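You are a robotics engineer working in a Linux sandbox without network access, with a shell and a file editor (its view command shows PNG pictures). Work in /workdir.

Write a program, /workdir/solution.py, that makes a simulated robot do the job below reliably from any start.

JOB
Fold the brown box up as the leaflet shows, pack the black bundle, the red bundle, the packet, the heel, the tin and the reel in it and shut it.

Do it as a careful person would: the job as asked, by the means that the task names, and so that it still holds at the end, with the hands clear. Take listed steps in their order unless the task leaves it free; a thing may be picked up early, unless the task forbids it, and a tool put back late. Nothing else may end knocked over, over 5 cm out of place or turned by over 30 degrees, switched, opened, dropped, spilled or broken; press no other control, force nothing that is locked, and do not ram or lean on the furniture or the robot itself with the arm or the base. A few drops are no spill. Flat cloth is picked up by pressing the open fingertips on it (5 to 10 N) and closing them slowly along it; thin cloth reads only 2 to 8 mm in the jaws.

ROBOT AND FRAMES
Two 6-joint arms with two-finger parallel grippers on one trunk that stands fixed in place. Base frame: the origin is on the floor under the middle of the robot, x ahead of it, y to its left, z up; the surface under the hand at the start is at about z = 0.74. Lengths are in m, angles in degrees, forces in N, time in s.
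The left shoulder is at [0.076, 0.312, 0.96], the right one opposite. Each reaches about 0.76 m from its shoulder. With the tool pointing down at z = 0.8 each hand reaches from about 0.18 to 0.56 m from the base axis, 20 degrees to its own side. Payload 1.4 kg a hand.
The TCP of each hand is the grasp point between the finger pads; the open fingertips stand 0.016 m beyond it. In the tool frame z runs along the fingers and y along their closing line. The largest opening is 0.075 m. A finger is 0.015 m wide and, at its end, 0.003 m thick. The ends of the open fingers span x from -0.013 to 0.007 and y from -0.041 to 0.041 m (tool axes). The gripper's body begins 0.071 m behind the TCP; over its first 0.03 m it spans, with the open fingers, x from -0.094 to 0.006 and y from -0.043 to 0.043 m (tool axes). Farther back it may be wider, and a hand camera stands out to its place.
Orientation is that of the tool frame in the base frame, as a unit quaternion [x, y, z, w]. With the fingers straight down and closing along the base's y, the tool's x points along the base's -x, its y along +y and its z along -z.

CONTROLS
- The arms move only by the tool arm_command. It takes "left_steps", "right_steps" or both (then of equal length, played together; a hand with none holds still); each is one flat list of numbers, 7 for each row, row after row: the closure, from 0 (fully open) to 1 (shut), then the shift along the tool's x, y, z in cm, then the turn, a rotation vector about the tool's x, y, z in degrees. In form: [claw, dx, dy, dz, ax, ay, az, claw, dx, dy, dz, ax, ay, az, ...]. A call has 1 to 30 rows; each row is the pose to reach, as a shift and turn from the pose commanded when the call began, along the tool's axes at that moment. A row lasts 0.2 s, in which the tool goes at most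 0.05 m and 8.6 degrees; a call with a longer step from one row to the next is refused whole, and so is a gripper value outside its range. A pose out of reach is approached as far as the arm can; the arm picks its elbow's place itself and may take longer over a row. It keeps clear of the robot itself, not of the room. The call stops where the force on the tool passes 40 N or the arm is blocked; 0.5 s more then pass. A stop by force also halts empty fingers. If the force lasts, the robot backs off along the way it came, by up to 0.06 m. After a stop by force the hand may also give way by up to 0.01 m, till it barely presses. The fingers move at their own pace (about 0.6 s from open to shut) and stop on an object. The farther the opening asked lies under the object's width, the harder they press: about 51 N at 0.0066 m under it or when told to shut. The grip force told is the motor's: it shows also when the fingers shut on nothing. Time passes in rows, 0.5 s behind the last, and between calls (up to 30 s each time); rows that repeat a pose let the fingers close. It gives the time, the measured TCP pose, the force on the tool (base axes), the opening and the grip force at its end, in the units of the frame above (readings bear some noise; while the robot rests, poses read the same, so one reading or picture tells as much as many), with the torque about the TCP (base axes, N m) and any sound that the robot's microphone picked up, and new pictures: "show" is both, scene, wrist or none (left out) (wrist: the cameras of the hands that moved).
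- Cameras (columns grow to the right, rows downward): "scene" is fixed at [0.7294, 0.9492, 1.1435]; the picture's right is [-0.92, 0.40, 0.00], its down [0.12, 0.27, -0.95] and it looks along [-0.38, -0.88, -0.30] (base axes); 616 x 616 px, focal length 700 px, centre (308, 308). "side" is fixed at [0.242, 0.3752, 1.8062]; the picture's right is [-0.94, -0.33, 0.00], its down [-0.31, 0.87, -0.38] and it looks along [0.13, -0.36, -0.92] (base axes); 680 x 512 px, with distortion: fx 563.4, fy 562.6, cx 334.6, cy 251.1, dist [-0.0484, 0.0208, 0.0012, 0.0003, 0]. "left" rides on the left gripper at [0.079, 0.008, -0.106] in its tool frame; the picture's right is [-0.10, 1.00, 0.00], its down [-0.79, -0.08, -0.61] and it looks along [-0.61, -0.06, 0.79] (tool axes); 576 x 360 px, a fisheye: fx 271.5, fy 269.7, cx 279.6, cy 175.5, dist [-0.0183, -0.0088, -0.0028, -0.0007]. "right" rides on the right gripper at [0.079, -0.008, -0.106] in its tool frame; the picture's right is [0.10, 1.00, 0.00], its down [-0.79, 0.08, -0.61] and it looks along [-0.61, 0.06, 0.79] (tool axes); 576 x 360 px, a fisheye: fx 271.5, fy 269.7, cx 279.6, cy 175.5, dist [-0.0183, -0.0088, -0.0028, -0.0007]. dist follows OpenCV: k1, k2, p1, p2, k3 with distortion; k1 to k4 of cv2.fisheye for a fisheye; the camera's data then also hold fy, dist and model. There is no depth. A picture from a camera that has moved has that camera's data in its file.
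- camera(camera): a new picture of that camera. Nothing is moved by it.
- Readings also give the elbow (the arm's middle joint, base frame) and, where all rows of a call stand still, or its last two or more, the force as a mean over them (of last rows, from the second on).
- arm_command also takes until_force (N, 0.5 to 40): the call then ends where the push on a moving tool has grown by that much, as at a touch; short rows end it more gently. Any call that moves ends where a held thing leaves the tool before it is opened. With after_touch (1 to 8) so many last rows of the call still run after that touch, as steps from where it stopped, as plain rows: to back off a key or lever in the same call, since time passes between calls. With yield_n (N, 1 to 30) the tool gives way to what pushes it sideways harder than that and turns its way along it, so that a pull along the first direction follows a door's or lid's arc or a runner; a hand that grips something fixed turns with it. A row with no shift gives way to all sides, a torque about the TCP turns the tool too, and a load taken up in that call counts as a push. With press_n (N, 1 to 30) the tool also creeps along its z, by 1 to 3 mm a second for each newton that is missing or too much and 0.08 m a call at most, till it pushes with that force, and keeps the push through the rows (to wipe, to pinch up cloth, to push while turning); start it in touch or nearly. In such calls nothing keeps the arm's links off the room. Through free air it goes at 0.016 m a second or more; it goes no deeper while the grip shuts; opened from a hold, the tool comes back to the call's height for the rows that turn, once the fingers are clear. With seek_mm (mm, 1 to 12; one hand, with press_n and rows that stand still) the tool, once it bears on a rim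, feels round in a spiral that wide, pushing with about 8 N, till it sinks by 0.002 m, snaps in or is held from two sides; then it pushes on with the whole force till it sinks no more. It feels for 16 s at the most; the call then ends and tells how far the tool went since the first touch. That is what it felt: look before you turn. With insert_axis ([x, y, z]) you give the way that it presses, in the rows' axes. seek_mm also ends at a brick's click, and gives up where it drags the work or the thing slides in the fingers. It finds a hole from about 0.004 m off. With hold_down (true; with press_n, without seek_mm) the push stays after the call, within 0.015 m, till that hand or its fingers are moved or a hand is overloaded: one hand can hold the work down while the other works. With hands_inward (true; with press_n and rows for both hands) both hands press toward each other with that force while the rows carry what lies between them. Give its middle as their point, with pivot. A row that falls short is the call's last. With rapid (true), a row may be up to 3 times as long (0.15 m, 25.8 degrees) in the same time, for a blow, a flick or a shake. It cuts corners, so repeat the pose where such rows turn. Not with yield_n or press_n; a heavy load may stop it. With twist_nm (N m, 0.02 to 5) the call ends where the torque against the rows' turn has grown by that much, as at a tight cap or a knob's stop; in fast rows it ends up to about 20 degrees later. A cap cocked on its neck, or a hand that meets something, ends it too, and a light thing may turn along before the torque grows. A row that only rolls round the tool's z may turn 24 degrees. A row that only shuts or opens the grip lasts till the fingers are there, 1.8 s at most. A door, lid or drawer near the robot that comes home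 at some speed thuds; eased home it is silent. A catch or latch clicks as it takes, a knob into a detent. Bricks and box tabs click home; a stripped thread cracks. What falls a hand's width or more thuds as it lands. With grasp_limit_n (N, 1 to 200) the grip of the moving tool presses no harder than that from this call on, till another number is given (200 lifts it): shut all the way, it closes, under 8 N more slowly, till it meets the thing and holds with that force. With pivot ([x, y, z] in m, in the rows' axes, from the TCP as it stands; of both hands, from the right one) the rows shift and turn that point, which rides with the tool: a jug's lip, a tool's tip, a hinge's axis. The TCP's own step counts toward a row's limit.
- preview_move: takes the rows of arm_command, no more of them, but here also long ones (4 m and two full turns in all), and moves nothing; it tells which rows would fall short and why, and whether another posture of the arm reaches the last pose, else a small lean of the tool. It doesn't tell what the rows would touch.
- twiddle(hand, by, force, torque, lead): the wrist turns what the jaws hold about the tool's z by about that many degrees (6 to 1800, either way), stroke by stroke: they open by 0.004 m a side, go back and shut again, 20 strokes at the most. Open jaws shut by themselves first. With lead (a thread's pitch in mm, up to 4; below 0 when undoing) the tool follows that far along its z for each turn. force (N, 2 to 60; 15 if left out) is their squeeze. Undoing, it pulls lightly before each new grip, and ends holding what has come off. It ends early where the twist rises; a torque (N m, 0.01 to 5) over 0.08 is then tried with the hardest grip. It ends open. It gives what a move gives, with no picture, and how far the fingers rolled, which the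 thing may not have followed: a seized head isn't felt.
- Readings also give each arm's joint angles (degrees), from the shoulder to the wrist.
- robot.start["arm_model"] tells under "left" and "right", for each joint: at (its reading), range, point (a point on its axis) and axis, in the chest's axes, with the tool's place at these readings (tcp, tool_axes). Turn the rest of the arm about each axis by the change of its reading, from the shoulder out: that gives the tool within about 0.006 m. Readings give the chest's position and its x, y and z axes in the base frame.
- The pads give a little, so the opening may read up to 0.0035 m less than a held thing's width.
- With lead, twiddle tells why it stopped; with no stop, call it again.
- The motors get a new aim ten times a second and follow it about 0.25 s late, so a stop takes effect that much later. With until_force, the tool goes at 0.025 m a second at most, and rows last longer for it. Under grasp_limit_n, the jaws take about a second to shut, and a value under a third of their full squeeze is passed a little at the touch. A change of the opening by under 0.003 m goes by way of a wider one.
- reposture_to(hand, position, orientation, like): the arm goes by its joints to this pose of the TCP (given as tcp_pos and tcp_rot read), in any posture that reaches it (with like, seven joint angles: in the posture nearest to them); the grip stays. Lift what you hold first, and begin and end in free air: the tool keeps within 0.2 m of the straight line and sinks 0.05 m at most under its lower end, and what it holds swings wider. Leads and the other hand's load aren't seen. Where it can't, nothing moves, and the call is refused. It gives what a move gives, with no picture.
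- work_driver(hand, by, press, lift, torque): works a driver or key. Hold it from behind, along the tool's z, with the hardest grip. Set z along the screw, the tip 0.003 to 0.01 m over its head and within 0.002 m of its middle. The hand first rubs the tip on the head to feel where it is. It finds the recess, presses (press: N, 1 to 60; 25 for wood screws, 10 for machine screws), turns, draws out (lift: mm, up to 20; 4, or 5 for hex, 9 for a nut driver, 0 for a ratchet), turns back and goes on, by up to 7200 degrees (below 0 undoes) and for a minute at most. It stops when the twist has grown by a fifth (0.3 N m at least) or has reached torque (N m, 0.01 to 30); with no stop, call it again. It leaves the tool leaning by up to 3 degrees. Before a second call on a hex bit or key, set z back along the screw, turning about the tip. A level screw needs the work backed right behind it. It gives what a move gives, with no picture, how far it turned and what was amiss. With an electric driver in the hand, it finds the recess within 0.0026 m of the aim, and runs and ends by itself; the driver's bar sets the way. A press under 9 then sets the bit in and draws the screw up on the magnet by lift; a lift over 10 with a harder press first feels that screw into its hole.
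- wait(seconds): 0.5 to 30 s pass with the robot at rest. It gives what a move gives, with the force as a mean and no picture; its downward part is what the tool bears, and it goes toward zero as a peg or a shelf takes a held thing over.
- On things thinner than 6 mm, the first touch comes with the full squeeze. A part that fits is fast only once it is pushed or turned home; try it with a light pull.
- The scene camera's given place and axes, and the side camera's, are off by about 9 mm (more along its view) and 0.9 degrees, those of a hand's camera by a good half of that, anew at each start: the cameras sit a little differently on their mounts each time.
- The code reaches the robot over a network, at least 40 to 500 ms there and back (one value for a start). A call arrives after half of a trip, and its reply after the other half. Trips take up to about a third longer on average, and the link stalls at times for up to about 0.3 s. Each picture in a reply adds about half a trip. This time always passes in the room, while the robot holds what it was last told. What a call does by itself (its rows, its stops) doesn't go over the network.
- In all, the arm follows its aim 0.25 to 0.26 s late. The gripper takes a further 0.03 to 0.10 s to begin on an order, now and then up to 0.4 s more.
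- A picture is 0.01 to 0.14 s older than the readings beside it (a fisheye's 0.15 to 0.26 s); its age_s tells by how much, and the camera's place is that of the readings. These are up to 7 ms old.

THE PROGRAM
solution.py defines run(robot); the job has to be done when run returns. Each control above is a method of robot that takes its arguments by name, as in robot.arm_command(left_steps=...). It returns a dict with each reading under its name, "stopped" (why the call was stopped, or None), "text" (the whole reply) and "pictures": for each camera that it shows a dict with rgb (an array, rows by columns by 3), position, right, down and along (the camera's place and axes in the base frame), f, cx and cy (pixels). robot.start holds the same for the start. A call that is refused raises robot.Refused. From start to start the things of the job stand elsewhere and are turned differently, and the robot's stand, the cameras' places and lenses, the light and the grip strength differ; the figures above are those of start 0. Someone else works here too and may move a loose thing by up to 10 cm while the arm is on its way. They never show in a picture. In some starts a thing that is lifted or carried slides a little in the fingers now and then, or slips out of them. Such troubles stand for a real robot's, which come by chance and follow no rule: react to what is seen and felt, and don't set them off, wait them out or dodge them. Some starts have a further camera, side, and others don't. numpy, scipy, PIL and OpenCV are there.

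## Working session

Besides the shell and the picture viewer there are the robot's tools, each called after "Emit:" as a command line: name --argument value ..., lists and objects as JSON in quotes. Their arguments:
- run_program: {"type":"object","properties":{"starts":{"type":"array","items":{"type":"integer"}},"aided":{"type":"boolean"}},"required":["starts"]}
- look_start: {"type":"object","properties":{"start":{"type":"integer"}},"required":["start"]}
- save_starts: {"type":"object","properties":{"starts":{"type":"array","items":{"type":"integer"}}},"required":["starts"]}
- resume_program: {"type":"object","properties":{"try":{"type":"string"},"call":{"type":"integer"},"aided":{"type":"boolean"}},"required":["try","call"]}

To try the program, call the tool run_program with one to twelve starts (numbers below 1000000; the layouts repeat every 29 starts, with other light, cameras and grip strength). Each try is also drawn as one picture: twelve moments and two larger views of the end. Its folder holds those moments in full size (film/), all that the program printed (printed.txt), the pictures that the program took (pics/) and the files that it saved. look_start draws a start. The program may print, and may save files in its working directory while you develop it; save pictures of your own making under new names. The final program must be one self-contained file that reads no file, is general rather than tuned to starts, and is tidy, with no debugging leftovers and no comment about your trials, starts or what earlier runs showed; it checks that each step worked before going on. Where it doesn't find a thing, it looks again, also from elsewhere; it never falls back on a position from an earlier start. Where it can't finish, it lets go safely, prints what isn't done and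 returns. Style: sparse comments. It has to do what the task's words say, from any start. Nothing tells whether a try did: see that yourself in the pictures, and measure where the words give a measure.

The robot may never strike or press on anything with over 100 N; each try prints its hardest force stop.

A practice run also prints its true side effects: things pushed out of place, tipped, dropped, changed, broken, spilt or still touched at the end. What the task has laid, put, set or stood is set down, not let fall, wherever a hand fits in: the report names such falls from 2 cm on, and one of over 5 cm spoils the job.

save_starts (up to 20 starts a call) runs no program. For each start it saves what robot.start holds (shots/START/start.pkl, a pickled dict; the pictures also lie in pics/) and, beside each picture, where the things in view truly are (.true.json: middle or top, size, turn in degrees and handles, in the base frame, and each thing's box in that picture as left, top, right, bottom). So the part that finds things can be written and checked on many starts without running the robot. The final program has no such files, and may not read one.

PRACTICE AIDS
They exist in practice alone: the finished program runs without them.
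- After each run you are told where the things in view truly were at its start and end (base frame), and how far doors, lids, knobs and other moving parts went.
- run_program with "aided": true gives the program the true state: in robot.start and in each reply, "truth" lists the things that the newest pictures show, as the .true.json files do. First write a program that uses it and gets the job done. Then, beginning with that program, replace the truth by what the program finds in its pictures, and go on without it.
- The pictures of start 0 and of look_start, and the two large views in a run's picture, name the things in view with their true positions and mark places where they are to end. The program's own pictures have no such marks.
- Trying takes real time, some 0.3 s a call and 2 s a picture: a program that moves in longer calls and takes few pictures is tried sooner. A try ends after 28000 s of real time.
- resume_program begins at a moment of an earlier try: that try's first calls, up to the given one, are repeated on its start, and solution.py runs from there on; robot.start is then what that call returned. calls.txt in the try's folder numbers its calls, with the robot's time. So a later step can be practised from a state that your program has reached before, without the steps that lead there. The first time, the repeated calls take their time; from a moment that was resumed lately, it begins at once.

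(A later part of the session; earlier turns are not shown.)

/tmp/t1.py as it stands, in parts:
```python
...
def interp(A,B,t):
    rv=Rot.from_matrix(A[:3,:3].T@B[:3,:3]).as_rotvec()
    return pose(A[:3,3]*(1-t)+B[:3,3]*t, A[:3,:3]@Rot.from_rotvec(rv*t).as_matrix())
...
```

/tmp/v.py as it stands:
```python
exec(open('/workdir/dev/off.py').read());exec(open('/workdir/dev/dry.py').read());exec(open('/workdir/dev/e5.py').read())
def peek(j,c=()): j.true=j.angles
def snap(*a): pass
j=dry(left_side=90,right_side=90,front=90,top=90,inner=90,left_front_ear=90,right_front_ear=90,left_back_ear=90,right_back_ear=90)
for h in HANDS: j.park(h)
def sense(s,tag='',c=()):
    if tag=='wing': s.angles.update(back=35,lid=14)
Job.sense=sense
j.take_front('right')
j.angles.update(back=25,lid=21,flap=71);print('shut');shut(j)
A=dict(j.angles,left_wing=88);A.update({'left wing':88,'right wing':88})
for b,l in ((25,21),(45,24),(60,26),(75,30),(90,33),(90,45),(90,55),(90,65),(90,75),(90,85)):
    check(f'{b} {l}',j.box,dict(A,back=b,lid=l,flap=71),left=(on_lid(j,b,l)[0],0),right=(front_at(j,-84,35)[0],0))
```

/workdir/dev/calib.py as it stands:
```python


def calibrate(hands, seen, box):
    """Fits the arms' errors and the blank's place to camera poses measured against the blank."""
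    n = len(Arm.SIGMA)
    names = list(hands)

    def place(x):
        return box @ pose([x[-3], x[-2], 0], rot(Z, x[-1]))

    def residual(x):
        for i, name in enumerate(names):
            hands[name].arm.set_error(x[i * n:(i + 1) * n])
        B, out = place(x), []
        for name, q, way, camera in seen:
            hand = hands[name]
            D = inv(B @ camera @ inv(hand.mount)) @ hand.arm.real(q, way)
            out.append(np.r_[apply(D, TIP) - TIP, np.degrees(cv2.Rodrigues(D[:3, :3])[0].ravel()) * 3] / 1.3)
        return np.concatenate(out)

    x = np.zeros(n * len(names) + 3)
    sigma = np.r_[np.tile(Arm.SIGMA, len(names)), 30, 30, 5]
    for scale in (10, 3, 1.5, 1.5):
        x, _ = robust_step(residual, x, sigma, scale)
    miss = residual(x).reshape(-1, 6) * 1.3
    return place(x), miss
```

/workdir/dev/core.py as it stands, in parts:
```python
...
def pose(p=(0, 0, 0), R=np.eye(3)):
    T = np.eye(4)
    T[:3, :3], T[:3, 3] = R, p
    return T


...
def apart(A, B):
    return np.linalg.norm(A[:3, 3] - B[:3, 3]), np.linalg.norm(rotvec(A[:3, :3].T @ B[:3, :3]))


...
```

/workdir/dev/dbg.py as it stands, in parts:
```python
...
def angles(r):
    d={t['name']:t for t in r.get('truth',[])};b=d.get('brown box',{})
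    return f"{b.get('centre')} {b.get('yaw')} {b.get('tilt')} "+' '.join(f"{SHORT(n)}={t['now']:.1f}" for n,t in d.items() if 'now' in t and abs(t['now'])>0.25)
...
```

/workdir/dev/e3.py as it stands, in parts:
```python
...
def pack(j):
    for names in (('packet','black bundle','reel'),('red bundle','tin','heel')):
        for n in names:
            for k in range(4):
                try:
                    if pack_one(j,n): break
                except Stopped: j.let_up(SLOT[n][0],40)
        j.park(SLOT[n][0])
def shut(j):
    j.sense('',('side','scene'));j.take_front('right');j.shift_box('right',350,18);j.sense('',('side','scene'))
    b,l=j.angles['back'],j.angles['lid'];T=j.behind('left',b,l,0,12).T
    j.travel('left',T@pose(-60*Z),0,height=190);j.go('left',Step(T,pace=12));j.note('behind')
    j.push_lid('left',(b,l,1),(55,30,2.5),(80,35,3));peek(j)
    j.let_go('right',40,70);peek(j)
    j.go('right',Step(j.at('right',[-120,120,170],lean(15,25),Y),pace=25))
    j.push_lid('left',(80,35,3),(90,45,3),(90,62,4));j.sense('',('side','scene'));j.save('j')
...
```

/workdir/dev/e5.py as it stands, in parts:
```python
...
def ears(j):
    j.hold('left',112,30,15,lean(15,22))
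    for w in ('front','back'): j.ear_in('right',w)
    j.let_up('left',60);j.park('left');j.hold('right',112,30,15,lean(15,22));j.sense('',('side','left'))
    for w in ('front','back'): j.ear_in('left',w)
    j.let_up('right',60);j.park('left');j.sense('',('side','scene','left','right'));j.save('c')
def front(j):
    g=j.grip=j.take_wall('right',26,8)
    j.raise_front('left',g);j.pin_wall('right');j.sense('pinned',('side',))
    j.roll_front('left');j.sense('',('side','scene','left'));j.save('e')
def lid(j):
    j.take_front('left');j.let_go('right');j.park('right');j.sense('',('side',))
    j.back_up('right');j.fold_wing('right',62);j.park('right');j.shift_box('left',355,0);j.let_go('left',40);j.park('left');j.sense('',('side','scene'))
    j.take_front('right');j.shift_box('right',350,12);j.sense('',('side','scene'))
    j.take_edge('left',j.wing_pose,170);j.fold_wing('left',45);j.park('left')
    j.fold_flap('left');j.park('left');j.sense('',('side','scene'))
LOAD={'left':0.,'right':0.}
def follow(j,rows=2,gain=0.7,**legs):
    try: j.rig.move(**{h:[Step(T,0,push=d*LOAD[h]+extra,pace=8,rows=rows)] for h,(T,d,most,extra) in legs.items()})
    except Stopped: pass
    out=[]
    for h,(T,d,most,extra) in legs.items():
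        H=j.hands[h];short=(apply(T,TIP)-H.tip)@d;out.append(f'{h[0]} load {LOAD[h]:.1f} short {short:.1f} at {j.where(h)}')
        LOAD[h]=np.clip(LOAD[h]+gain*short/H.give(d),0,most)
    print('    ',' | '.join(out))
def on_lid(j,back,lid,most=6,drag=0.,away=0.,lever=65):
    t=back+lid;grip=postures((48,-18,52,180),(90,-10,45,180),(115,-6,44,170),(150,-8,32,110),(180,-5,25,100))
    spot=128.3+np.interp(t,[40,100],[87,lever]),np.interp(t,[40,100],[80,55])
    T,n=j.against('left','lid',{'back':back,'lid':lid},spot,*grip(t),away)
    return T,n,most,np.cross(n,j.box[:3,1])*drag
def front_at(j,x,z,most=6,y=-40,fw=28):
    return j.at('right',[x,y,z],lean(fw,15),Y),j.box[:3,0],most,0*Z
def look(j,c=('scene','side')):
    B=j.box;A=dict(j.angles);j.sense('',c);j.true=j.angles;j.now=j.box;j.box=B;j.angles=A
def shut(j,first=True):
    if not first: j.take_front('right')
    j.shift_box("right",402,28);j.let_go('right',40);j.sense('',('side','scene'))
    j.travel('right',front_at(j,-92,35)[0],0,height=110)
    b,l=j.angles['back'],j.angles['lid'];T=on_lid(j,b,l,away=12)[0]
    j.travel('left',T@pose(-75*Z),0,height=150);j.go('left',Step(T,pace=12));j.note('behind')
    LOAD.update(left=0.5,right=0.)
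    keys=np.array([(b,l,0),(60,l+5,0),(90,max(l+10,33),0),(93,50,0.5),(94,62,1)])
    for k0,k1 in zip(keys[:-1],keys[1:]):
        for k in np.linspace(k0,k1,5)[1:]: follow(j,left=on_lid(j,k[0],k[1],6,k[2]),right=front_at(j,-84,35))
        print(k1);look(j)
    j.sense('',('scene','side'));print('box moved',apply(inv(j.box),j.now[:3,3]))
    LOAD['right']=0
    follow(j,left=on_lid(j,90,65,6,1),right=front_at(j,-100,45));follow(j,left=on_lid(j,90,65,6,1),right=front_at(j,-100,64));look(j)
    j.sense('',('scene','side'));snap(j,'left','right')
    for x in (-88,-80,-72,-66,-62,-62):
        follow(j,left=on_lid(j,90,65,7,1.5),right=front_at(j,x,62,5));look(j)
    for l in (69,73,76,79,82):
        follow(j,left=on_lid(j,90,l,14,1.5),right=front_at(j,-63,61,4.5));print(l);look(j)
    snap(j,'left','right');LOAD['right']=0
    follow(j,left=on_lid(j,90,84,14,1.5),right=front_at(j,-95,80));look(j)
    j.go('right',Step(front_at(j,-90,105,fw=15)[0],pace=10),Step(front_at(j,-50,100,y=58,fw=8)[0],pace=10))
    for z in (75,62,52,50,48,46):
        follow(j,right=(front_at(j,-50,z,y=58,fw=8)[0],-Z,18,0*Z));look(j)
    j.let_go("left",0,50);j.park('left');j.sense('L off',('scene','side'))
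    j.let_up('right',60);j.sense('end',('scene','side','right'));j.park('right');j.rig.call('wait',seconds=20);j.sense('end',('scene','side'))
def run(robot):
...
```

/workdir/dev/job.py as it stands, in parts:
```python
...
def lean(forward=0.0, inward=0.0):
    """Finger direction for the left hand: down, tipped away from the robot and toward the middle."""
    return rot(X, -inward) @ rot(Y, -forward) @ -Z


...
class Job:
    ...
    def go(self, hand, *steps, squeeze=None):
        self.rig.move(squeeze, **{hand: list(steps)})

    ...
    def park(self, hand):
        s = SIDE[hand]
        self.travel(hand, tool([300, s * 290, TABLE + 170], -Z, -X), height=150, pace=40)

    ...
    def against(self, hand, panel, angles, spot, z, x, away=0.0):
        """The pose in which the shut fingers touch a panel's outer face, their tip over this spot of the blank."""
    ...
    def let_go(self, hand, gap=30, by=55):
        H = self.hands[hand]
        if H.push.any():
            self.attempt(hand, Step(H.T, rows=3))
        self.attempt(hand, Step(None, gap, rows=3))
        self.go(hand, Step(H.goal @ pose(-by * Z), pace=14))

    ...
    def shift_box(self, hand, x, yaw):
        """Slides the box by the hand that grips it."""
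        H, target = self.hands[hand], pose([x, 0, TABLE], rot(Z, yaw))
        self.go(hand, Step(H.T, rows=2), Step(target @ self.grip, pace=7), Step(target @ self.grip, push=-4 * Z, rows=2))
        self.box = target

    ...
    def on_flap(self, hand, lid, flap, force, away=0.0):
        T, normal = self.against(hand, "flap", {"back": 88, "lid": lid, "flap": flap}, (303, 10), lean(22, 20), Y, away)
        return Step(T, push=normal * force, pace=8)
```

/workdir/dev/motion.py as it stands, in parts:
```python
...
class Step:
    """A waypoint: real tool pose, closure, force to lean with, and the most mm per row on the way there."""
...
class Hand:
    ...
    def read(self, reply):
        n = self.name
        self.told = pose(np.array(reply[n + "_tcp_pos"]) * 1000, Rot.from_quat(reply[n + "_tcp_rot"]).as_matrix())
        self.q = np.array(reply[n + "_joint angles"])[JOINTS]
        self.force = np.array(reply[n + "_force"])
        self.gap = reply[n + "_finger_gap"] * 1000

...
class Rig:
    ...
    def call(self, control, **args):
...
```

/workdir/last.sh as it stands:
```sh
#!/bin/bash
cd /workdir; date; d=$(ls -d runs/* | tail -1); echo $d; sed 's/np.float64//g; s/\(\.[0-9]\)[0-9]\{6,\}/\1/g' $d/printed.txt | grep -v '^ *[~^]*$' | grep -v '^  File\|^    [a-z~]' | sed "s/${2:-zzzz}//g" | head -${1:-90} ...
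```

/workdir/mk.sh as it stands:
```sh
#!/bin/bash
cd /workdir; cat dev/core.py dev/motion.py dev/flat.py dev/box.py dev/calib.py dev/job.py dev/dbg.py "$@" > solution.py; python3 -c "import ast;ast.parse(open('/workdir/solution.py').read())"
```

View /tmp/a.png

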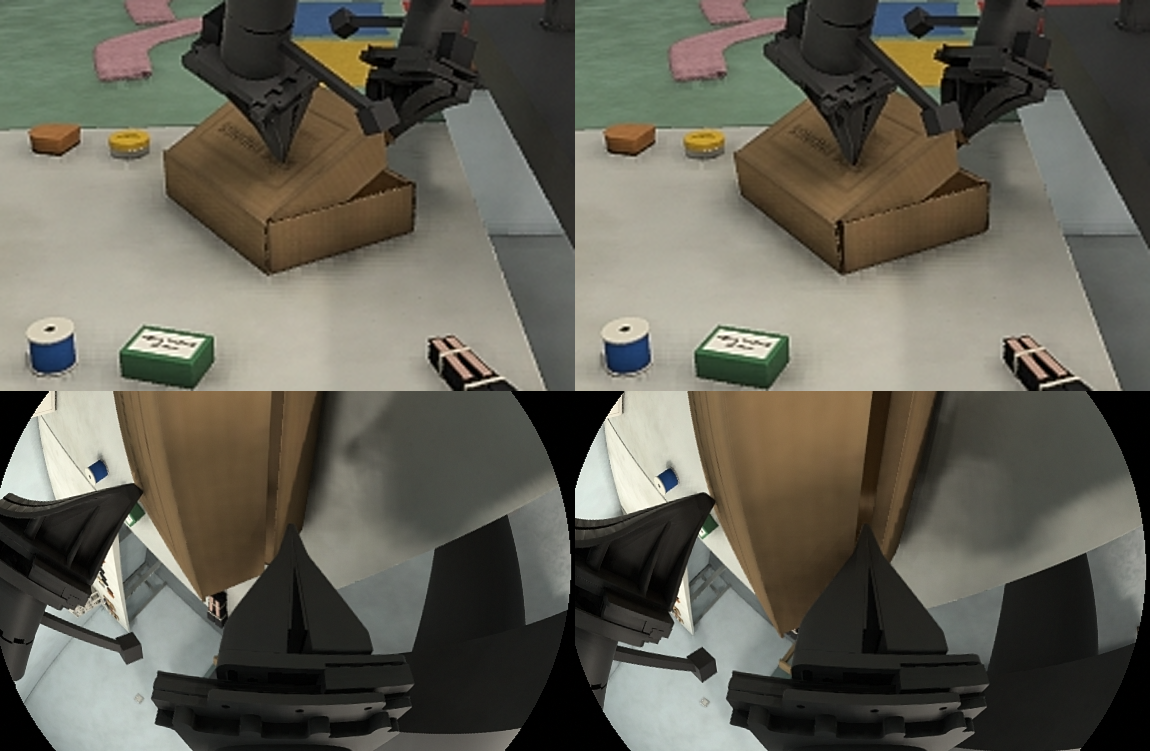

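```bash
cd /workdir && python3 - <<'E'
s=open('/workdir/dev/e5.py').read()
a=s.index("    follow(j,left=on_lid(j,90,65,6,1),right=front_at(j,-100,45))");b=s.index("    j.go('right',Step(front_at(j,-90,105")
s=s[:a]+'''    follow(j,left=on_lid(j,90,62,6,1),right=front_at(j,-102,45));follow(j,left=on_lid(j,90,62,6,1),right=front_at(j,-104,98));look(j)
    j.sense('',('scene','side'));snap(j,'left','right')
    follow(j,left=on_lid(j,90,63,6,1),right=on_flap(j,63,70,5,8))
    for l,f in ((63,74),(64,84),(64,94),(65,102),(65,108),(66,109),(68,109),(70,109),(72,108),(74,107),(76,106),(78,104),(79,102)):
        follow(j,left=on_lid(j,90,l,10,1.5),right=on_flap(j,l,f,6));print(l,f);look(j)
    snap(j,'left','right');LOAD['right']=0
    follow(j,left=on_lid(j,90,82,10,1.5),right=front_at(j,-95,80));look(j)
    for l in (86,90): follow(j,left=on_lid(j,90,l,10,1.5));look(j)
'''+s[b:]
s=s.replace("def look(j","""def on_flap(j,lid,flap,most,away=0.):
    T,n=j.against('right','flap',{'back':90,'lid':lid,'flap':flap},(302,-15),lean(30,15),Y,away)
    return T,n,most,0*Z
def look(j""")
s=s.replace("for z in (75,62,52,50,48,46):","for z in (70,55,48,44,42,42):")
s=s.replace("j.rig.call('wait',seconds=20);j.sense('end',('scene','side'))","\n    for k in range(3): j.rig.call('wait',seconds=20);j.sense('end',('scene','side'))")
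open('/workdir/dev/e5.py','w').write(s)
E
python3 /tmp/v.py 2>&1 | grep -v '^[0-9]* [0-9]*$' | sed -n '/box moved/,$p' | cut -c1-150 | head -50; ./mk.sh dev/e5.py
```

```text
box moved [0. 0. 0.]
   follow<shut ['left', 'right'] rbody-PLATE=18
     l load 0.5 short 0.0 at [23.7 55.  85.3] | r load 0.0 short -0.0 at [-102.  -40.   45.]
     l load 0.5 short 0.0 at [23.7 55.  85.3] | r load 0.0 short 0.0 at [-104.  -40.   98.]
     l load 0.5 short 0.0 at [23.1 55.  84.3] | r load 0.0 short 0.0 at [-79.6 -15.  109.6]
     l load 0.5 short 0.0 at [23.1 55.  84.3] | r load 0.0 short 0.0 at [-73.2 -15.  102.5]
     l load 0.5 short 0.0 at [22.5 55.  83.3] | r load 0.0 short 0.0 at [-71.3 -15.   96.9]
     l load 0.5 short 0.0 at [22.5 55.  83.3] | r load 0.0 short 0.0 at [-67.9 -15.   94.4]
     l load 0.5 short 0.0 at [21.9 55.  82.3] | r load 0.0 short 0.0 at [-65.7 -15.   90.3]
     l load 0.5 short 0.0 at [21.9 55.  82.3] | r load 0.0 short 0.0 at [-63.3 -15.   89.4]
     l load 0.5 short 0.0 at [21.4 55.  81.2] | r load 0.0 short 0.0 at [-63.5 -15.   86.8]
     l load 0.5 short 0.0 at [20.3 55.  79.1] | r load 0.0 short 0.0 at [-64.7 -15.   81.8]
     l load 0.5 short 0.0 at [19.3 55.  76.9] | r load 0.0 short 0.0 at [-65.7 -15.   76.7]
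     l load 0.5 short 0.0 at [18.4 55.  74.7] | r load 0.0 short 0.0 at [-66.9 -15.   71.8]
     l load 0.5 short 0.0 at [17.6 55.  72.5] | r load 0.0 short 0.0 at [-68.  -15.   66.7]
     l load 0.5 short 0.0 at [16.9 55.  70.3] | r load 0.0 short 0.0 at [-68.9 -15.   61.6]
     l load 0.5 short 0.0 at [16.2 55.  68.2] | r load 0.0 short 0.0 at [-70.1 -15.   56.6]
     l load 0.5 short 0.0 at [15.9 55.  67.1] | r load 0.0 short 0.0 at [-71.1 -15.   54.1]
   follow<shut ['left', 'right'] rbody-PLATE=40
     l load 0.5 short 0.0 at [15.2 55.  63.7] | r load 0.0 short 0.0 at [-95. -40.  80.]
     l load 0.5 short -0.0 at [14.4 55.  59.3]
     l load 0.5 short -0.0 at [14.  55.  54.8]
   shut ['right'] apart=30
   follow<shut ['right'] apart=21
     r load 0.0 short -0.0 at [-50.  58.  70.]
   follow<shut ['right'] apart=18
     r load 0.0 short -0.0 at [-50.  58.  55.]
   follow<shut ['right'] apart=19
     r load 0.0 short -0.0 at [-50.  58.  48.]
   follow<shut ['right'] apart=20
     r load 0.0 short -0.0 at [-50.  58.  44.]
   follow<shut ['right'] apart=20
     r load 0.0 short -0.0 at [-50.  58.  42.]
   follow<shut ['right'] apart=20
     r load 0.0 short -0.0 at [-50.  58.  42.]
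   let_go<shut ['left'] apart=20
   let_go<shut ['left'] apart=20
   travel<park<shut ['left'] apart=36
25 21 | L room 34 finger-lid -0 finger-Lwing -0 | R room 40 tip-front 1 finger-front 12 finger-top 12 | apart 241
45 24 | L room 39 finger-lid 0 finger-flap 9 finger-Lwing 0 body-lid 10 | R room 40 tip-front 1 finger-front 12 finger-top 12 | apart 178
60 26 | L room 45 tip-lid 0 finger-lid 3 finger-flap 11 finger-Lwing 7 body-lid 12 | R room 40 tip-front 1 finger-front 12 finger-top 12 | apart 129
75 30 | L room 49 tip-lid 0 finger-lid 8 | R room 40 tip-front 1 finger-front 12 finger-top 12 | apart 89
90 33 | L room 55 tip-lid 0 | R room 40 tip-front 1 finger-front 12 finger-top 12 | apart 74
90 45 | L room 58 tip-lid 0 | R room 40 tip-front 1 finger-front 12 finger-top 12 | apart 81
90 55 | L room 61 tip-lid 0 | R room 40 tip-front 1 finger-front 12 finger-top 12 | apart 94
90 65 | L room 64 tip-lid 0 | R room 40 tip-front 1 finger-front 12 finger-top 12 finger-flap 6 | apart 88
90 75 | L room 64 tip-lid 0 | R room 40 tip-front 1 tip-flap -1 finger-front 12 finger-top 12 finger-flap 2 | apart 81
90 85 | L room 65 tip-lid 0 | R room 40 tip-front 1 tip-flap -1 finger-front 12 finger-top 12 | apart 74
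```

Emit:
resume_program --try "030_start10" --call 59 --aided true

```text
start 10: the program ran to its end; ended at 585 s after 310 calls; force stops 1, the hardest at 40 N; side effects: none; picture: runs/070_start10/film.png
truly, at the start (base frame, m): brown box middle [0.392, 0.04, 0.741], turned -90.0 degrees; black bundle middle [0.257, 0.29, 0.75], turned 21.0 degrees; brown box inside top [0.393, 0.04, 0.743], turned -90.0 degrees; red bundle middle [0.434, -0.251, 0.75], turned -116.0 degrees; packet middle [0.478, 0.25, 0.751], turned 163.0 degrees; heel middle [0.68, -0.226, 0.751], turned 73.0 degrees; tin middle [0.585, -0.205, 0.75], turned -2.0 degrees; reel middle [0.565, 0.24, 0.755], turned 147.0 degrees; yellow duster middle [0.373, -0.577, 0.74]; pink sock middle [0.64, -0.682, 0.743]; brown box left front ear middle [0.287, 0.172, 0.741], turned to -0.0 degrees (shut 90.0, open 0.0); brown box left side middle [0.392, 0.171, 0.741], turned to 0.0 degrees (shut 90.0, open 0.0)
truly, at the end (base frame, m): brown box middle [0.397, -0.029, 0.741], turned -57.0 degrees; black bundle middle [0.257, 0.29, 0.75], turned 21.0 degrees; brown box inside top [0.398, -0.028, 0.743], turned -57.0 degrees; red bundle middle [0.434, -0.251, 0.75], turned -116.0 degrees; packet middle [0.478, 0.25, 0.751], turned 163.0 degrees; heel middle [0.68, -0.226, 0.751], turned 73.0 degrees; tin middle [0.585, -0.205, 0.75], turned -2.0 degrees; reel middle [0.565, 0.24, 0.755], turned 147.0 degrees; brown box left lid wing middle [0.401, 0.096, 0.848], turned to 88.2 degrees (shut 90.0, open 0.0); brown box wall top middle [0.333, -0.07, 0.791], turned to 78.4 degrees (shut 90.0, open 0.0); brown box front wall middle [0.33, -0.072, 0.766], turned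 to 89.5 degrees (shut 90.0, open 0.0); brown box inner wall middle [0.336, -0.068, 0.768], turned to 100.6 degrees (shut 90.0, open 0.0); brown box left side middle [0.339, 0.061, 0.766], turned to 89.6 degrees (shut 90.0, open 0.0); brown box right side middle [0.454, -0.119, 0.766], turned to 89.6 degrees (shut 90.0, open 0.0); brown box left back ear middle [0.418, 0.079, 0.766], turned to 88.6 degrees (shut 90.0, open 0.0); brown box right lid wing middle [0.512, -0.078, 0.848], turned to 87.1 degrees (shut 90.0, open 0.0)
truly, parts that move: brown box left front ear turns from 90 (shut) to 0 (open) degrees: -0 at the start, -1 to 147.1 on the way, 89.6 at the end; brown box left side turns from 90 (shut) to 0 (open) degrees: 0 at the start, 0 to 91.7 on the way, 89.6 at the end; brown box front wall turns from 90 (shut) to 0 (open) degrees: 0 at the start, 0 to 90.6 on the way, 89.5 at the end; brown box back wall turns from 90 (shut) to 0 (open) degrees: 0 at the start, 0 to 90.5 on the way, 85.5 at the end; brown box wall top turns from 90 (shut) to 0 (open) degrees: -0 at the start, -0 to 95.5 on the way, 78.4 at the end; brown box left back ear turns from 90 (shut) to 0 (open) degrees: -1 at the start, -1 to 169.8 on the way, 88.6 at the end; brown box right side turns from 90 (shut) to 0 (open) degrees: 72.2 at the start, 60.4 to 91.5 on the way, 89.6 at the end; brown box inner wall turns from 90 (shut) to 0 (open) degrees: -0 at the start, -0 to 110.7 on the way, 100.6 at the end
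15, 0.741] -55.0 0 lid=84.1 Llwing=88.8 lflap=49.8 walltop=78.2 Lside=88.8 Lbear=90.8 Lfear=89.6 fwall=89.5 innerwall=100.7
     l load 3.2 short 0.1 at [22.9 57.1 58.8]
#327  back~90 [0.401, -0.015, 0.741] -55.0 0 lid=84.6 Llwing=88.8 lflap=46.3 walltop=78.2 Lside=88.9 Lbear=90.8 Lfear=89.6 fwall=89.5 innerwall=100.7
     l load 3.2 short 3.8 at [23.1 56.1 58.6]
#330  back~90 [0.401, -0.015, 0.741] -55.0 0 lid=85.1 Llwing=88.8 lflap=42.7 walltop=78.2 Lside=88.9 Lbear=90.7 Lfear=89.6 fwall=89.5 innerwall=100.7
     r load 0.0 short -0.1 at [-51.9  57.4  69.9]
#334  back~91 [0.401, -0.015, 0.741] -55.0 0 lid=85.3 Llwing=88.8 walltop=78.2 Rfear=89.6 lflap=41.0 Lside=88.9 Lbear=90.7 innerwall=100.7 fwall=89.6
     r load 0.0 short 4.1 at [-51.2  58.4  59.1]
#337  back~91 [0.401, -0.015, 0.741] -55.0 0 Rfear=89.6 lid=86.0 walltop=78.2 Llwing=88.8 lflap=35.1 Lside=88.9 innerwall=100.7 Lbear=90.6 fwall=89.6
     r load 1.2 short 6.3 at [-51.5  58.5  54.3]
#340  back~89 [0.401, -0.015, 0.741] -55.0 0 Rfear=89.6 walltop=78.3 lid=88.3 lflap=14.3 Llwing=88.8 innerwall=100.7 Lside=89.0 fwall=89.5 Lbear=89.6
     r load 3.1 short 10.0 at [-50.9  58.5  54. ]
#343  back~89 [0.401, -0.015, 0.741] -55.0 0 Rfear=89.6 walltop=78.3 lid=88.5 lflap=10.3 Llwing=88.8 innerwall=100.7 Lside=89.0 fwall=89.6 Lbear=89.5
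     r load 6.0 short 9.1 at [-51.1  58.6  51.1]
#346  back~89 [0.401, -0.015, 0.741] -55.0 0 Rfear=89.6 walltop=78.3 lflap=-22.0 lid=90.0 Llwing=88.8 innerwall=100.7 Lside=89.1 fwall=89.5 Lbear=89.5
     r load 8.7 short 5.2 at [-51.3  58.6  47.2]
#349  back~89 [0.401, -0.015, 0.741] -55.0 0 Rfear=89.6 lflap=-51.7 walltop=78.3 lid=92.0 Llwing=88.8 innerwall=100.7 fwall=89.5 Lside=89.2
#355 L off back~88 [0.401, -0.015, 0.741] -55.0 0 Rfear=89.6 lflap=-61.3 walltop=78.4 innerwall=100.6 fwall=89.4 lid=94.5 Rlwing=87.8 Rside=89.6
#359 end back~85 [0.4, -0.017, 0.741] -55.0 0 lflap=-6.4 walltop=78.4 Rfear=89.6 Rlwing=87.6 lid=75.9 innerwall=100.6 fwall=89.5 Rside=89.6
#363 end back~50 lid~56 back~51 lid~55 [0.397, -0.029, 0.741] -57.0 0 Llwing=88.2 walltop=78.4 fwall=89.5 innerwall=100.6 Lside=89.6 Rside=89.6 Lbear=88.6 Rlwing=87.1 lflap=-1.4
#366 end back~50 lid~56 back~51 lid~55 [0.397, -0.029, 0.741] -57.0 0 Llwing=88.2 walltop=78.4 fwall=89.5 innerwall=100.6 Lside=89.6 Rside=89.6 Lbear=88.6 Rlwing=87.1
#369 end back~50 lid~56 back~51 lid~55 [0.397, -0.029, 0.741] -57.0 0 Llwing=88.2 walltop=78.4 fwall=89.5 innerwall=100.6 Lside=89.6 Rside=89.6 Lbear=88.6 Rlwing=87.1
```

```bash
cd /workdir && ./last.sh 400 ' \(Lfear\|Rfear\|Rbear\|Lbear\|Rside\|Lside\|innerwall\|walltop\|fwall\|Llwing\|Rlwing\)=[0-9.]*' | sed -n '/box moved/,$p' | head -56; grep -a STOP runs/070*/printed.txt | cut -c1-200
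```

```text
box moved [0. 0. 0.]
     l load 1.4 short -8.6 at [23.8 64.  75.5] | r load 0.0 short -1.4 at [-100.6  -42.9   47.5]
     l load 0.0 short -0.7 at [28.  55.7 82.2] | r load 0.0 short -3.2 at [-100.8  -42.6  101.4]
#275  [0.395, -0.018, 0.741] -58.0 0 lflap=70.1 lid=59.3 bwall=90.3
#277  [0.395, -0.018, 0.741] -58.0 0 lflap=70.1 lid=59.3 bwall=90.3
     l load 0.0 short -1.0 at [29.4 59.8 80. ] | r load 0.0 short 2.2 at [-76.2 -16.8 115.8]
     l load 0.0 short 2.2 at [32.  56.8 82.2] | r load 2.2 short -1.0 at [-72.2 -13.3 101.9]
63 74
#283  [0.394, -0.022, 0.741] -57.0 0 lflap=73.9 lid=61.8 bwall=89.0
     l load 0.3 short 2.7 at [30.6 56.6 82.3] | r load 1.3 short -0.4 at [-70.3 -14.5  97.8]
64 84
#286  [0.395, -0.021, 0.741] -57.0 0 lflap=78.2 lid=63.3 bwall=88.4
     l load 0.7 short 1.5 at [29.6 57.7 81.5] | r load 1.2 short 1.8 at [-69.8 -14.7  94.7]
64 94
#289  [0.395, -0.02, 0.741] -57.0 0 lflap=80.2 lid=64.1 bwall=88.5
     l load 0.9 short 0.9 at [28.6 58.8 80.2] | r load 1.6 short 0.6 at [-66.5 -15.5  89.1]
65 102
#292  back~89 [0.396, -0.018, 0.741] -57.0 0 lflap=87.4 lid=65.7
     l load 1.1 short 1.5 at [28.9 59.1 80.6] | r load 1.7 short -1.0 at [-62.3 -15.9  88.7]
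65 108
#295  back~88 [0.397, -0.017, 0.741] -56.0 0 lflap=92.0 lid=65.9
     l load 1.3 short 1.2 at [28.3 58.9 79.4] | r load 1.6 short 0.2 at [-63.8 -15.6  85.5]
66 109
#298  back~88 [0.397, -0.017, 0.741] -56.0 0 lflap=92.2 lid=67.4
     l load 1.5 short -1.0 at [28.7 57.1 74.6] | r load 1.6 short 0.5 at [-65.3 -13.2  79.8]
68 109
#301  back~86 [0.399, -0.017, 0.741] -56.0 0 lflap=84.5 lid=73.6
     l load 1.3 short -0.8 at [28.1 57.8 72.8] | r load 1.6 short 1.3 at [-67.  -15.4  74.9]
70 109
#304  back~86 [0.399, -0.016, 0.741] -56.0 0 lflap=83.8 lid=75.8
     l load 1.2 short 0.4 at [28.1 58.5 72. ] | r load 1.8 short -0.8 at [-66.1 -14.9  72. ]
72 108
#307  back~87 [0.4, -0.015, 0.741] -55.0 0 lflap=83.8 lid=77.0
     l load 1.3 short 1.8 at [29.2 58.5 71.1] | r load 1.7 short -3.3 at [-64.8 -14.4  70.4]
74 107
#310  back~87 [0.401, -0.014, 0.741] -55.0 0 lflap=83.2 lid=78.0
     l load 1.6 short 2.8 at [29.3 58.5 70.1] | r load 1.3 short -5.1 at [-64.1 -15.1  69.5]
76 106
#313  back~87 [0.401, -0.014, 0.741] -55.0 0 lflap=83.1 lid=78.1
     l load 2.1 short 4.3 at [28.6 58.2 69.9] | r load 0.8 short -2.5 at [-67.8 -14.8  62.4]
78 104
#316  back~86 [0.401, -0.014, 0.741] -55.0 0 lflap=82.6 lid=78.1
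     l load 2.8 short 5.2 at [29.  58.2 69.8] | r load 0.6 short -1.1 at [-70.  -14.9  57.8]
79 102
#319  back~86 [0.401, -0.014, 0.741] -55.0 0 lflap=82.6 lid=78.1
     l load 3.8 short -2.9 at [22.4 57.6 59.8] | r load 0.0 short -5.9 at [-89.1 -41.   83.9]
#324  back~90 [0.401, -0.015, 0.741] -55.0 0 lid=84.1 lflap=49.8
     l load 3.2 short 0.1 at [22.9 57.1 58.8]
#327  back~90 [0.401, -0.015, 0.741] -55.0 0 lid=84.6 lflap=46.3
     l load 3.2 short 3.8 at [23.1 56.1 58.6]
#330  back~90 [0.401, -0.015, 0.741] -55.0 0 lid=85.1 lflap=42.7
     r load 0.0 short -0.1 at [-51.9  57.4  69.9]
#334  back~91 [0.401, -0.015, 0.741] -55.0 0 lid=85.3 lflap=41.0
     r load 0.0 short 4.1 at [-51.2  58.4  59.1]
#337  back~91 [0.401, -0.015, 0.741] -55.0 0 lid=86.0 lflap=35.1
     r load 1.2 short 6.3 at [-51.5  58.5  54.3]
   STOP 147 ['left'] stopped in row 3 (left hand): the held thing left the tool; the commanded pose is now the measured one | []
   STOP 149 ['right'] stopped in row 2 (left hand): the held thing left the tool; the commanded pose is now the measured one | ['stopped in row 2 (left hand): the held thing left the tool; the command
   STOP 149 ['left'] stopped in row 2 (left hand): the held thing left the tool; the commanded pose is now the measured one | ['stopped in row 2 (left hand): the held thing left the tool; the commande
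   STOP 156 ['left'] stopped in row 2 (left hand): the force on the tool passed its limit at 40 N (the readings are from after the stop); the commanded pose is now the measured one | ['stopped in row 
```

```bash
cd /workdir && python3 - <<'E'
s=open('/workdir/dev/e5.py').read()
a=s.index("    follow(j,left=on_lid(j,90,63,6,1),right=on_flap(j,63,70,5,8))");b=s.index("    snap(j,'left','right');LOAD['right']=0")
s=s[:a]+'''    l0=j.angles['lid'];follow(j,left=on_lid(j,90,63,6,1),right=on_flap(j,l0,70,5,8));l,f=l0,72
    for k in range(30):
        follow(j,left=on_lid(j,90,l+1,10,1+0.4*LOAD['right']),right=on_flap(j,l,f,7));print(l,f);j.sense('',('scene','side'))
        A=j.angles;th=180-A['back']-A['lid']
        if A['flap']>104+max(0,th-20)*0.3: l+=2.5
        else: f=min(f+np.clip(110-A['flap'],4,14),150)
        if th<12 or l>80: break
'''+s[b:]
s=s.replace("{'back':90,'lid':lid,'flap':flap},(302,-15),lean(30,15),Y,away)\n    return T,n,most,0*Z","{'back':90,'lid':lid,'flap':min(flap,105)},(305,-15),lean(30,15),Y,away)\n    return pose(j.box[:3,0]*max(0,flap-105)*0.5)@T,n,most,0*Z")
open('/workdir/dev/e5.py','w').write(s)
E
python3 /tmp/v.py 2>&1 | grep -v '^[0-9]* [0-9]*$' | sed -n '/box moved/,$p' | cut -c1-150 | head -14; ./mk.sh dev/e5.py
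```

```text
box moved [0. 0. 0.]
   follow<shut ['left', 'right'] rbody-PLATE=18
     l load 0.5 short 0.0 at [23.7 55.  85.3] | r load 0.0 short -0.0 at [-102.  -40.   45.]
     l load 0.5 short 0.0 at [23.7 55.  85.3] | r load 0.0 short 0.0 at [-104.  -40.   98.]
   follow<shut ['left', 'right'] apart=30
     l load 0.5 short 0.0 at [23.1 55.  84.3] | r load 0.0 short -0.0 at [ -2.5 -15.  201.2]
     l load 0.5 short 0.0 at [ 60.   55.  113.2] | r load 0.0 short -0.0 at [ -2.5 -15.  192.1]
     l load 0.5 short 0.0 at [ 60.   55.  113.2] | r load 0.0 short -0.0 at [ -2.1 -15.  184.8]
     l load 0.5 short 0.0 at [ 60.   55.  113.2] | r load 0.0 short 0.0 at [  0.2 -15.  177.7]
     l load 0.5 short 0.0 at [ 60.   55.  113.2] | r load 0.0 short 0.0 at [  5.7 -15.  175.7]
     l load 0.5 short 0.0 at [ 60.   55.  113.2] | r load 0.0 short -0.0 at [ 12.7 -15.  175.7]
     l load 0.5 short 0.0 at [ 60.   55.  113.2] | r load 0.0 short -0.0 at [ 19.7 -15.  175.7]
     l load 0.5 short 0.0 at [ 60.   55.  113.2] | r load 0.0 short 0.0 at [ 23.7 -15.  175.7]
     l load 0.5 short 0.0 at [ 60.   55.  113.2] | r load 0.0 short 0.0 at [ 23.7 -15.  175.7]
```

Emit:
resume_program --try "030_start10" --call 59 --aided true

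```text
start 10: the program crashed; ended at 474 s after 246 calls; force stops 0; side effects: fb box lid is still touched; fb box flap is still touched; picture: runs/071_start10/film.png
truly, at the start (base frame, m): brown box middle [0.392, 0.04, 0.741], turned -90.0 degrees; black bundle middle [0.257, 0.29, 0.75], turned 21.0 degrees; brown box inside top [0.393, 0.04, 0.743], turned -90.0 degrees; red bundle middle [0.434, -0.251, 0.75], turned -116.0 degrees; packet middle [0.478, 0.25, 0.751], turned 163.0 degrees; heel middle [0.68, -0.226, 0.751], turned 73.0 degrees; tin middle [0.585, -0.205, 0.75], turned -2.0 degrees; reel middle [0.565, 0.24, 0.755], turned 147.0 degrees; yellow duster middle [0.373, -0.577, 0.74]; pink sock middle [0.64, -0.682, 0.743]; brown box left front ear middle [0.287, 0.172, 0.741], turned to -0.0 degrees (shut 90.0, open 0.0); brown box left side middle [0.392, 0.171, 0.741], turned to 0.0 degrees (shut 90.0, open 0.0)
truly, at the end (base frame, m): brown box middle [0.469, 0.002, 0.741], turned -25.0 degrees; black bundle middle [0.257, 0.29, 0.75], turned 21.0 degrees; red bundle middle [0.434, -0.251, 0.75], turned -116.0 degrees; packet middle [0.478, 0.25, 0.751], turned 163.0 degrees; heel middle [0.68, -0.226, 0.751], turned 73.0 degrees; tin middle [0.585, -0.205, 0.75], turned -2.0 degrees; reel middle [0.565, 0.24, 0.755], turned 147.0 degrees; brown box lid flap middle [0.444, -0.053, 0.827], turned to 96.7 degrees (shut 90.0, open 0.0); brown box wall top middle [0.437, -0.068, 0.791], turned to 79.1 degrees (shut 90.0, open 0.0); brown box lid middle [0.475, 0.014, 0.818], turned to 72.3 degrees (shut 90.0, open 0.0); brown box left lid wing middle [0.377, 0.048, 0.802], turned to 86.9 degrees (shut 90.0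, open 0.0); brown box inner wall middle [0.439, -0.064, 0.768], turned to 99.9 degrees (shut 90.0, open 0.0); brown box front wall middle [0.436, -0.071, 0.766], turned to 89.5 degrees (shut 90.0, open 0.0); brown box left back ear middle [0.428, 0.104, 0.767], turned to 89.2 degrees (shut 90.0, open 0.0); brown box left side middle [0.372, 0.046, 0.766], turned to 88.7 degrees (shut 90.0, open 0.0); brown box left front ear middle [0.367, -0.035, 0.767], turned to 89.6 degrees (shut 90.0, open 0.0)
truly, parts that move: brown box left front ear turns from 90 (shut) to 0 (open) degrees: -0 at the start, -1 to 142.6 on the way, 89.6 at the end; brown box left side turns from 90 (shut) to 0 (open) degrees: 0 at the start, 0 to 91.7 on the way, 88.7 at the end; brown box front wall turns from 90 (shut) to 0 (open) degrees: 0 at the start, 0 to 90.7 on the way, 89.5 at the end; brown box back wall turns from 90 (shut) to 0 (open) degrees: 0 at the start, 0 to 90.5 on the way, 90.5 at the end; brown box wall top turns from 90 (shut) to 0 (open) degrees: -0 at the start, -0 to 96.4 on the way, 79.1 at the end; brown box left back ear turns from 90 (shut) to 0 (open) degrees: -1 at the start, -1 to 169.4 on the way, 89.2 at the end; brown box right side turns from 90 (shut) to 0 (open) degrees: 72.2 at the start, 60.4 to 90.6 on the way, 89.6 at the end; brown box inner wall turns from 90 (shut) to 0 (open) degrees: -0 at the start, -0 to 110.2 on the way, 99.9 at the end
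 | r load 1.4 short 2.3 at [-56.3 -10.9  83.7]
64.6 128.0
#293  back~88 [0.416, -0.026, 0.741] -51.0 0 lflap=90.2 walltop=79.1 lid=68.1 Llwing=86.9 innerwall=99.9 fwall=89.5 Lbear=89.5 Lside=88.7 Lfear=89.6
     l load 1.2 short 1.1 at [31.2 54.4 78.5] | r load 1.7 short 4.1 at [-51.6 -11.2  81.5]
64.6 142.0
#296  back~87 [0.426, -0.024, 0.741] -47.0 0 lflap=96.9 walltop=79.1 lid=69.9 Llwing=86.9 innerwall=99.9 fwall=89.5 Lbear=89.4 Lside=88.7 Lfear=89.6
     l load 1.4 short 0.7 at [30.6 55.9 78.3] | r load 2.2 short 3.0 at [-46.2 -11.9  82.7]
64.6 150
#299  back~88 [0.44, -0.016, 0.741] -39.0 0 lflap=96.8 walltop=79.1 lid=70.5 Llwing=86.9 innerwall=99.9 fwall=89.5 Lbear=89.4 Lside=88.7 Lfear=89.6
     l load 1.5 short 2.3 at [34.3 53.  78.4] | r load 2.6 short 0.2 at [-42.9  -9.9  85.3]
64.6 150
#302  back~86 [0.456, -0.008, 0.741] -32.0 0 lflap=96.7 walltop=79.1 lid=71.4 Llwing=86.9 innerwall=99.9 fwall=89.5 Lbear=89.3 Lside=88.7 Lfear=89.6
     l load 1.9 short 1.6 at [33.8 54.9 77.8] | r load 2.6 short 0.2 at [-43.1 -10.6  84.6]
64.6 150
#305  back~86 [0.469, 0.002, 0.741] -25.0 0 lflap=96.7 walltop=79.1 lid=72.3 Llwing=86.9 innerwall=99.9 fwall=89.5 Lbear=89.2 Lside=88.7 Lfear=89.6
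Traceback (most recent call last):
  File "solution.py", line 1180, in run
    ears(j);front(j);lid(j);j.save('h');shut(j)
                                        ~~~~^^^
  File "solution.py", line 1164, in shut
    follow(j,left=on_lid(j,90,l+1,10,1+0.4*LOAD['right']),right=on_flap(j,l,f,7));print(l,f);j.sense('',('scene','side'))
    ~~~~~~^^^^^^^^^^^^^^^^^^^^^^^^^^^^^^^^^^^^^^^^^^^^^^^^^^^^^^^^^^^^^^^^^^^^^^^
  File "solution.py", line 1128, in follow
    try: j.rig.move(**{h:[Step(T,0,push=d*LOAD[h]+extra,pace=8,rows=rows)] for h,(T,d,most,extra) in legs.items()})
         ~~~~~~~~~~^^^^^^^^^^^^^^^^^^^^^^^^^^^^^^^^^^^^^^^^^^^^^^^^^^^^^^^^^^^^^^^^^^^^^^^^^^^^^^^^^^^^^^^^^^^^^^^^
  File "solution.py", line 373, in move
    tracks[n] += self.hands[n].rows(plan[i])
                 ~~~~~~~~~~~~~~~~~~^^^^^^^^^
  File "solution.py", line 330, in rows
    raise Failed(f"the {self.name} arm cannot reach {B[:3, 3].round()} {q.round()} {room}")
<run_path>.Failed: the right arm cannot reach [435. -37. 841.] [  29.   25.  114.   23.   61. -118.] -0.031923648791973847
```

```bash
cd /workdir && python3 - <<'E'
s=open('/workdir/dev/e5.py').read()
e3=open('/workdir/dev/e3.py').read()
pk=e3[e3.index('SLOT={'):e3.index('def shut(j):')]
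s=s.replace("LOAD={'left'",pk+"LOAD={'left'")
s=s.replace("away=0.,lever=65","away=0.,lever=45").replace("np.interp(t,[40,100],[80,55])","np.interp(t,[40,100],[80,45])")
s=s.replace("(305,-15)","(306,-35)")
s=s.replace("""        follow(j,left=on_lid(j,90,l+1,10,1+0.4*LOAD['right']),right=on_flap(j,l,f,7));print(l,f);j.sense('',('scene','side'))
""","""        r=on_flap(j,l,f,7);j.box=B0
        follow(j,left=on_lid(j,90,l+2,10,1+0.8*LOAD['right']),right=r);print(l,f);j.sense('',('scene','side'))
        if apart(B0,j.box)[0]>30: break
""").replace("l,f=l0,72","l,f=l0,72;B0=j.box")
s=s.replace("ears(j);front(j);lid(j);j.save('h');shut(j)","""ears(j);front(j);lid(j);j.save('h')
    j.shift_box('right',350,0);j.let_go('right',40);j.park('right');j.sense('',('scene','side','left','right'))
    try: pack(j)
    except Failed as e: print(e);j.park('left');j.park('right')
    j.sense('',('scene','side','left','right'));shut(j,False)""")
open('/workdir/dev/e5.py','w').write(s)
E
sed -i 's/j.angles.update(back=25,lid=21,flap=71);print/j.angles.update(back=25,lid=21,flap=71);Job.sense=lambda s,t="",c=():s.angles.update(lid=64) if c==("scene","side") else 0;print/' /tmp/v.py
python3 /tmp/v.py 2>&1 | grep -v '^[0-9.]* [0-9.]*$' | cut -c1-150 | grep -v load | uniq | tail -42; ./mk.sh dev/e5.py
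```

```text
   travel<park ['left'] lroom=8
   take_front ['right'] rcam-table=38
shut
   shift_box<shut ['right'] rcam-table=38
   let_go<shut ['right'] rcam-table=38
   let_go<shut ['right'] rroom=5
   travel<shut ['right'] rroom=5 rbody-PLATE=24
   follow<shut ['left', 'right'] rbody-PLATE=29
[60. 26.  0.]
   follow<shut ['left', 'right'] rbody-PLATE=29
[90. 33.  0.]
   follow<shut ['left', 'right'] rbody-PLATE=29
[93.  50.   0.5]
   follow<shut ['left', 'right'] rbody-PLATE=29
[94. 62.  1.]
box moved [0. 0. 0.]
   follow<shut ['left', 'right'] rbody-PLATE=18
   follow<shut ['right'] apart=38
   follow<shut ['right'] apart=36
   follow<shut ['right'] apart=35
   let_go<shut ['left'] apart=35
   let_go<shut ['left'] apart=31
   travel<park<shut ['left'] apart=27
25 21 | L room 34 finger-lid -0 finger-Lwing -0 | R room 40 tip-front 1 finger-front 12 finger-top 12 | apart 240
45 24 | L room 40 finger-lid -0 finger-flap 12 finger-Lwing 0 body-lid -1 body-flap 4 body-Lwing 5 | R room 40 tip-front 1 finger-front 12 finger-top 
60 26 | L room 45 tip-lid 0 finger-lid 3 finger-Lwing 8 body-lid 11 body-flap 11 | R room 40 tip-front 1 finger-front 12 finger-top 12 | apart 126
75 30 | L room 50 tip-lid 0 finger-lid 8 | R room 40 tip-front 1 finger-front 12 finger-top 12 | apart 93
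90 33 | L room 55 tip-lid 0 | R room 40 tip-front 1 finger-front 12 finger-top 12 | apart 76
90 45 | L room 58 tip-lid 0 | R room 40 tip-front 1 finger-front 12 finger-top 12 | apart 82
90 55 | L room 61 tip-lid 0 | R room 40 tip-front 1 finger-front 12 finger-top 12 | apart 101
90 65 | L room 63 tip-lid 0 | R room 40 tip-front 1 finger-front 12 finger-top 12 finger-flap 6 | apart 106
90 75 | L room 62 tip-lid 0 | R room 40 tip-front 1 tip-flap -1 finger-front 12 finger-top 12 finger-flap 2 | apart 98
90 85 | L room 62 tip-lid 0 | R room 40 tip-front 1 tip-flap -1 finger-front 12 finger-top 12 | apart 93
```

```bash
cd /workdir && sed -i 's/spot=128.3+np.interp(t,\[40,100\],\[87,lever\]),np.interp(t,\[40,100\],\[80,45\])/spot=128.3+np.interp(t,[40,100,130],[87,65,lever]),np.interp(t,[40,100,130],[80,55,45])/' dev/e5.py && grep -n 'spot=128' dev/e5.py && ./mk.sh dev/e5.py
```

```text
69:    spot=128.3+np.interp(t,[40,100,130],[87,65,lever]),np.interp(t,[40,100,130],[80,55,45])
```

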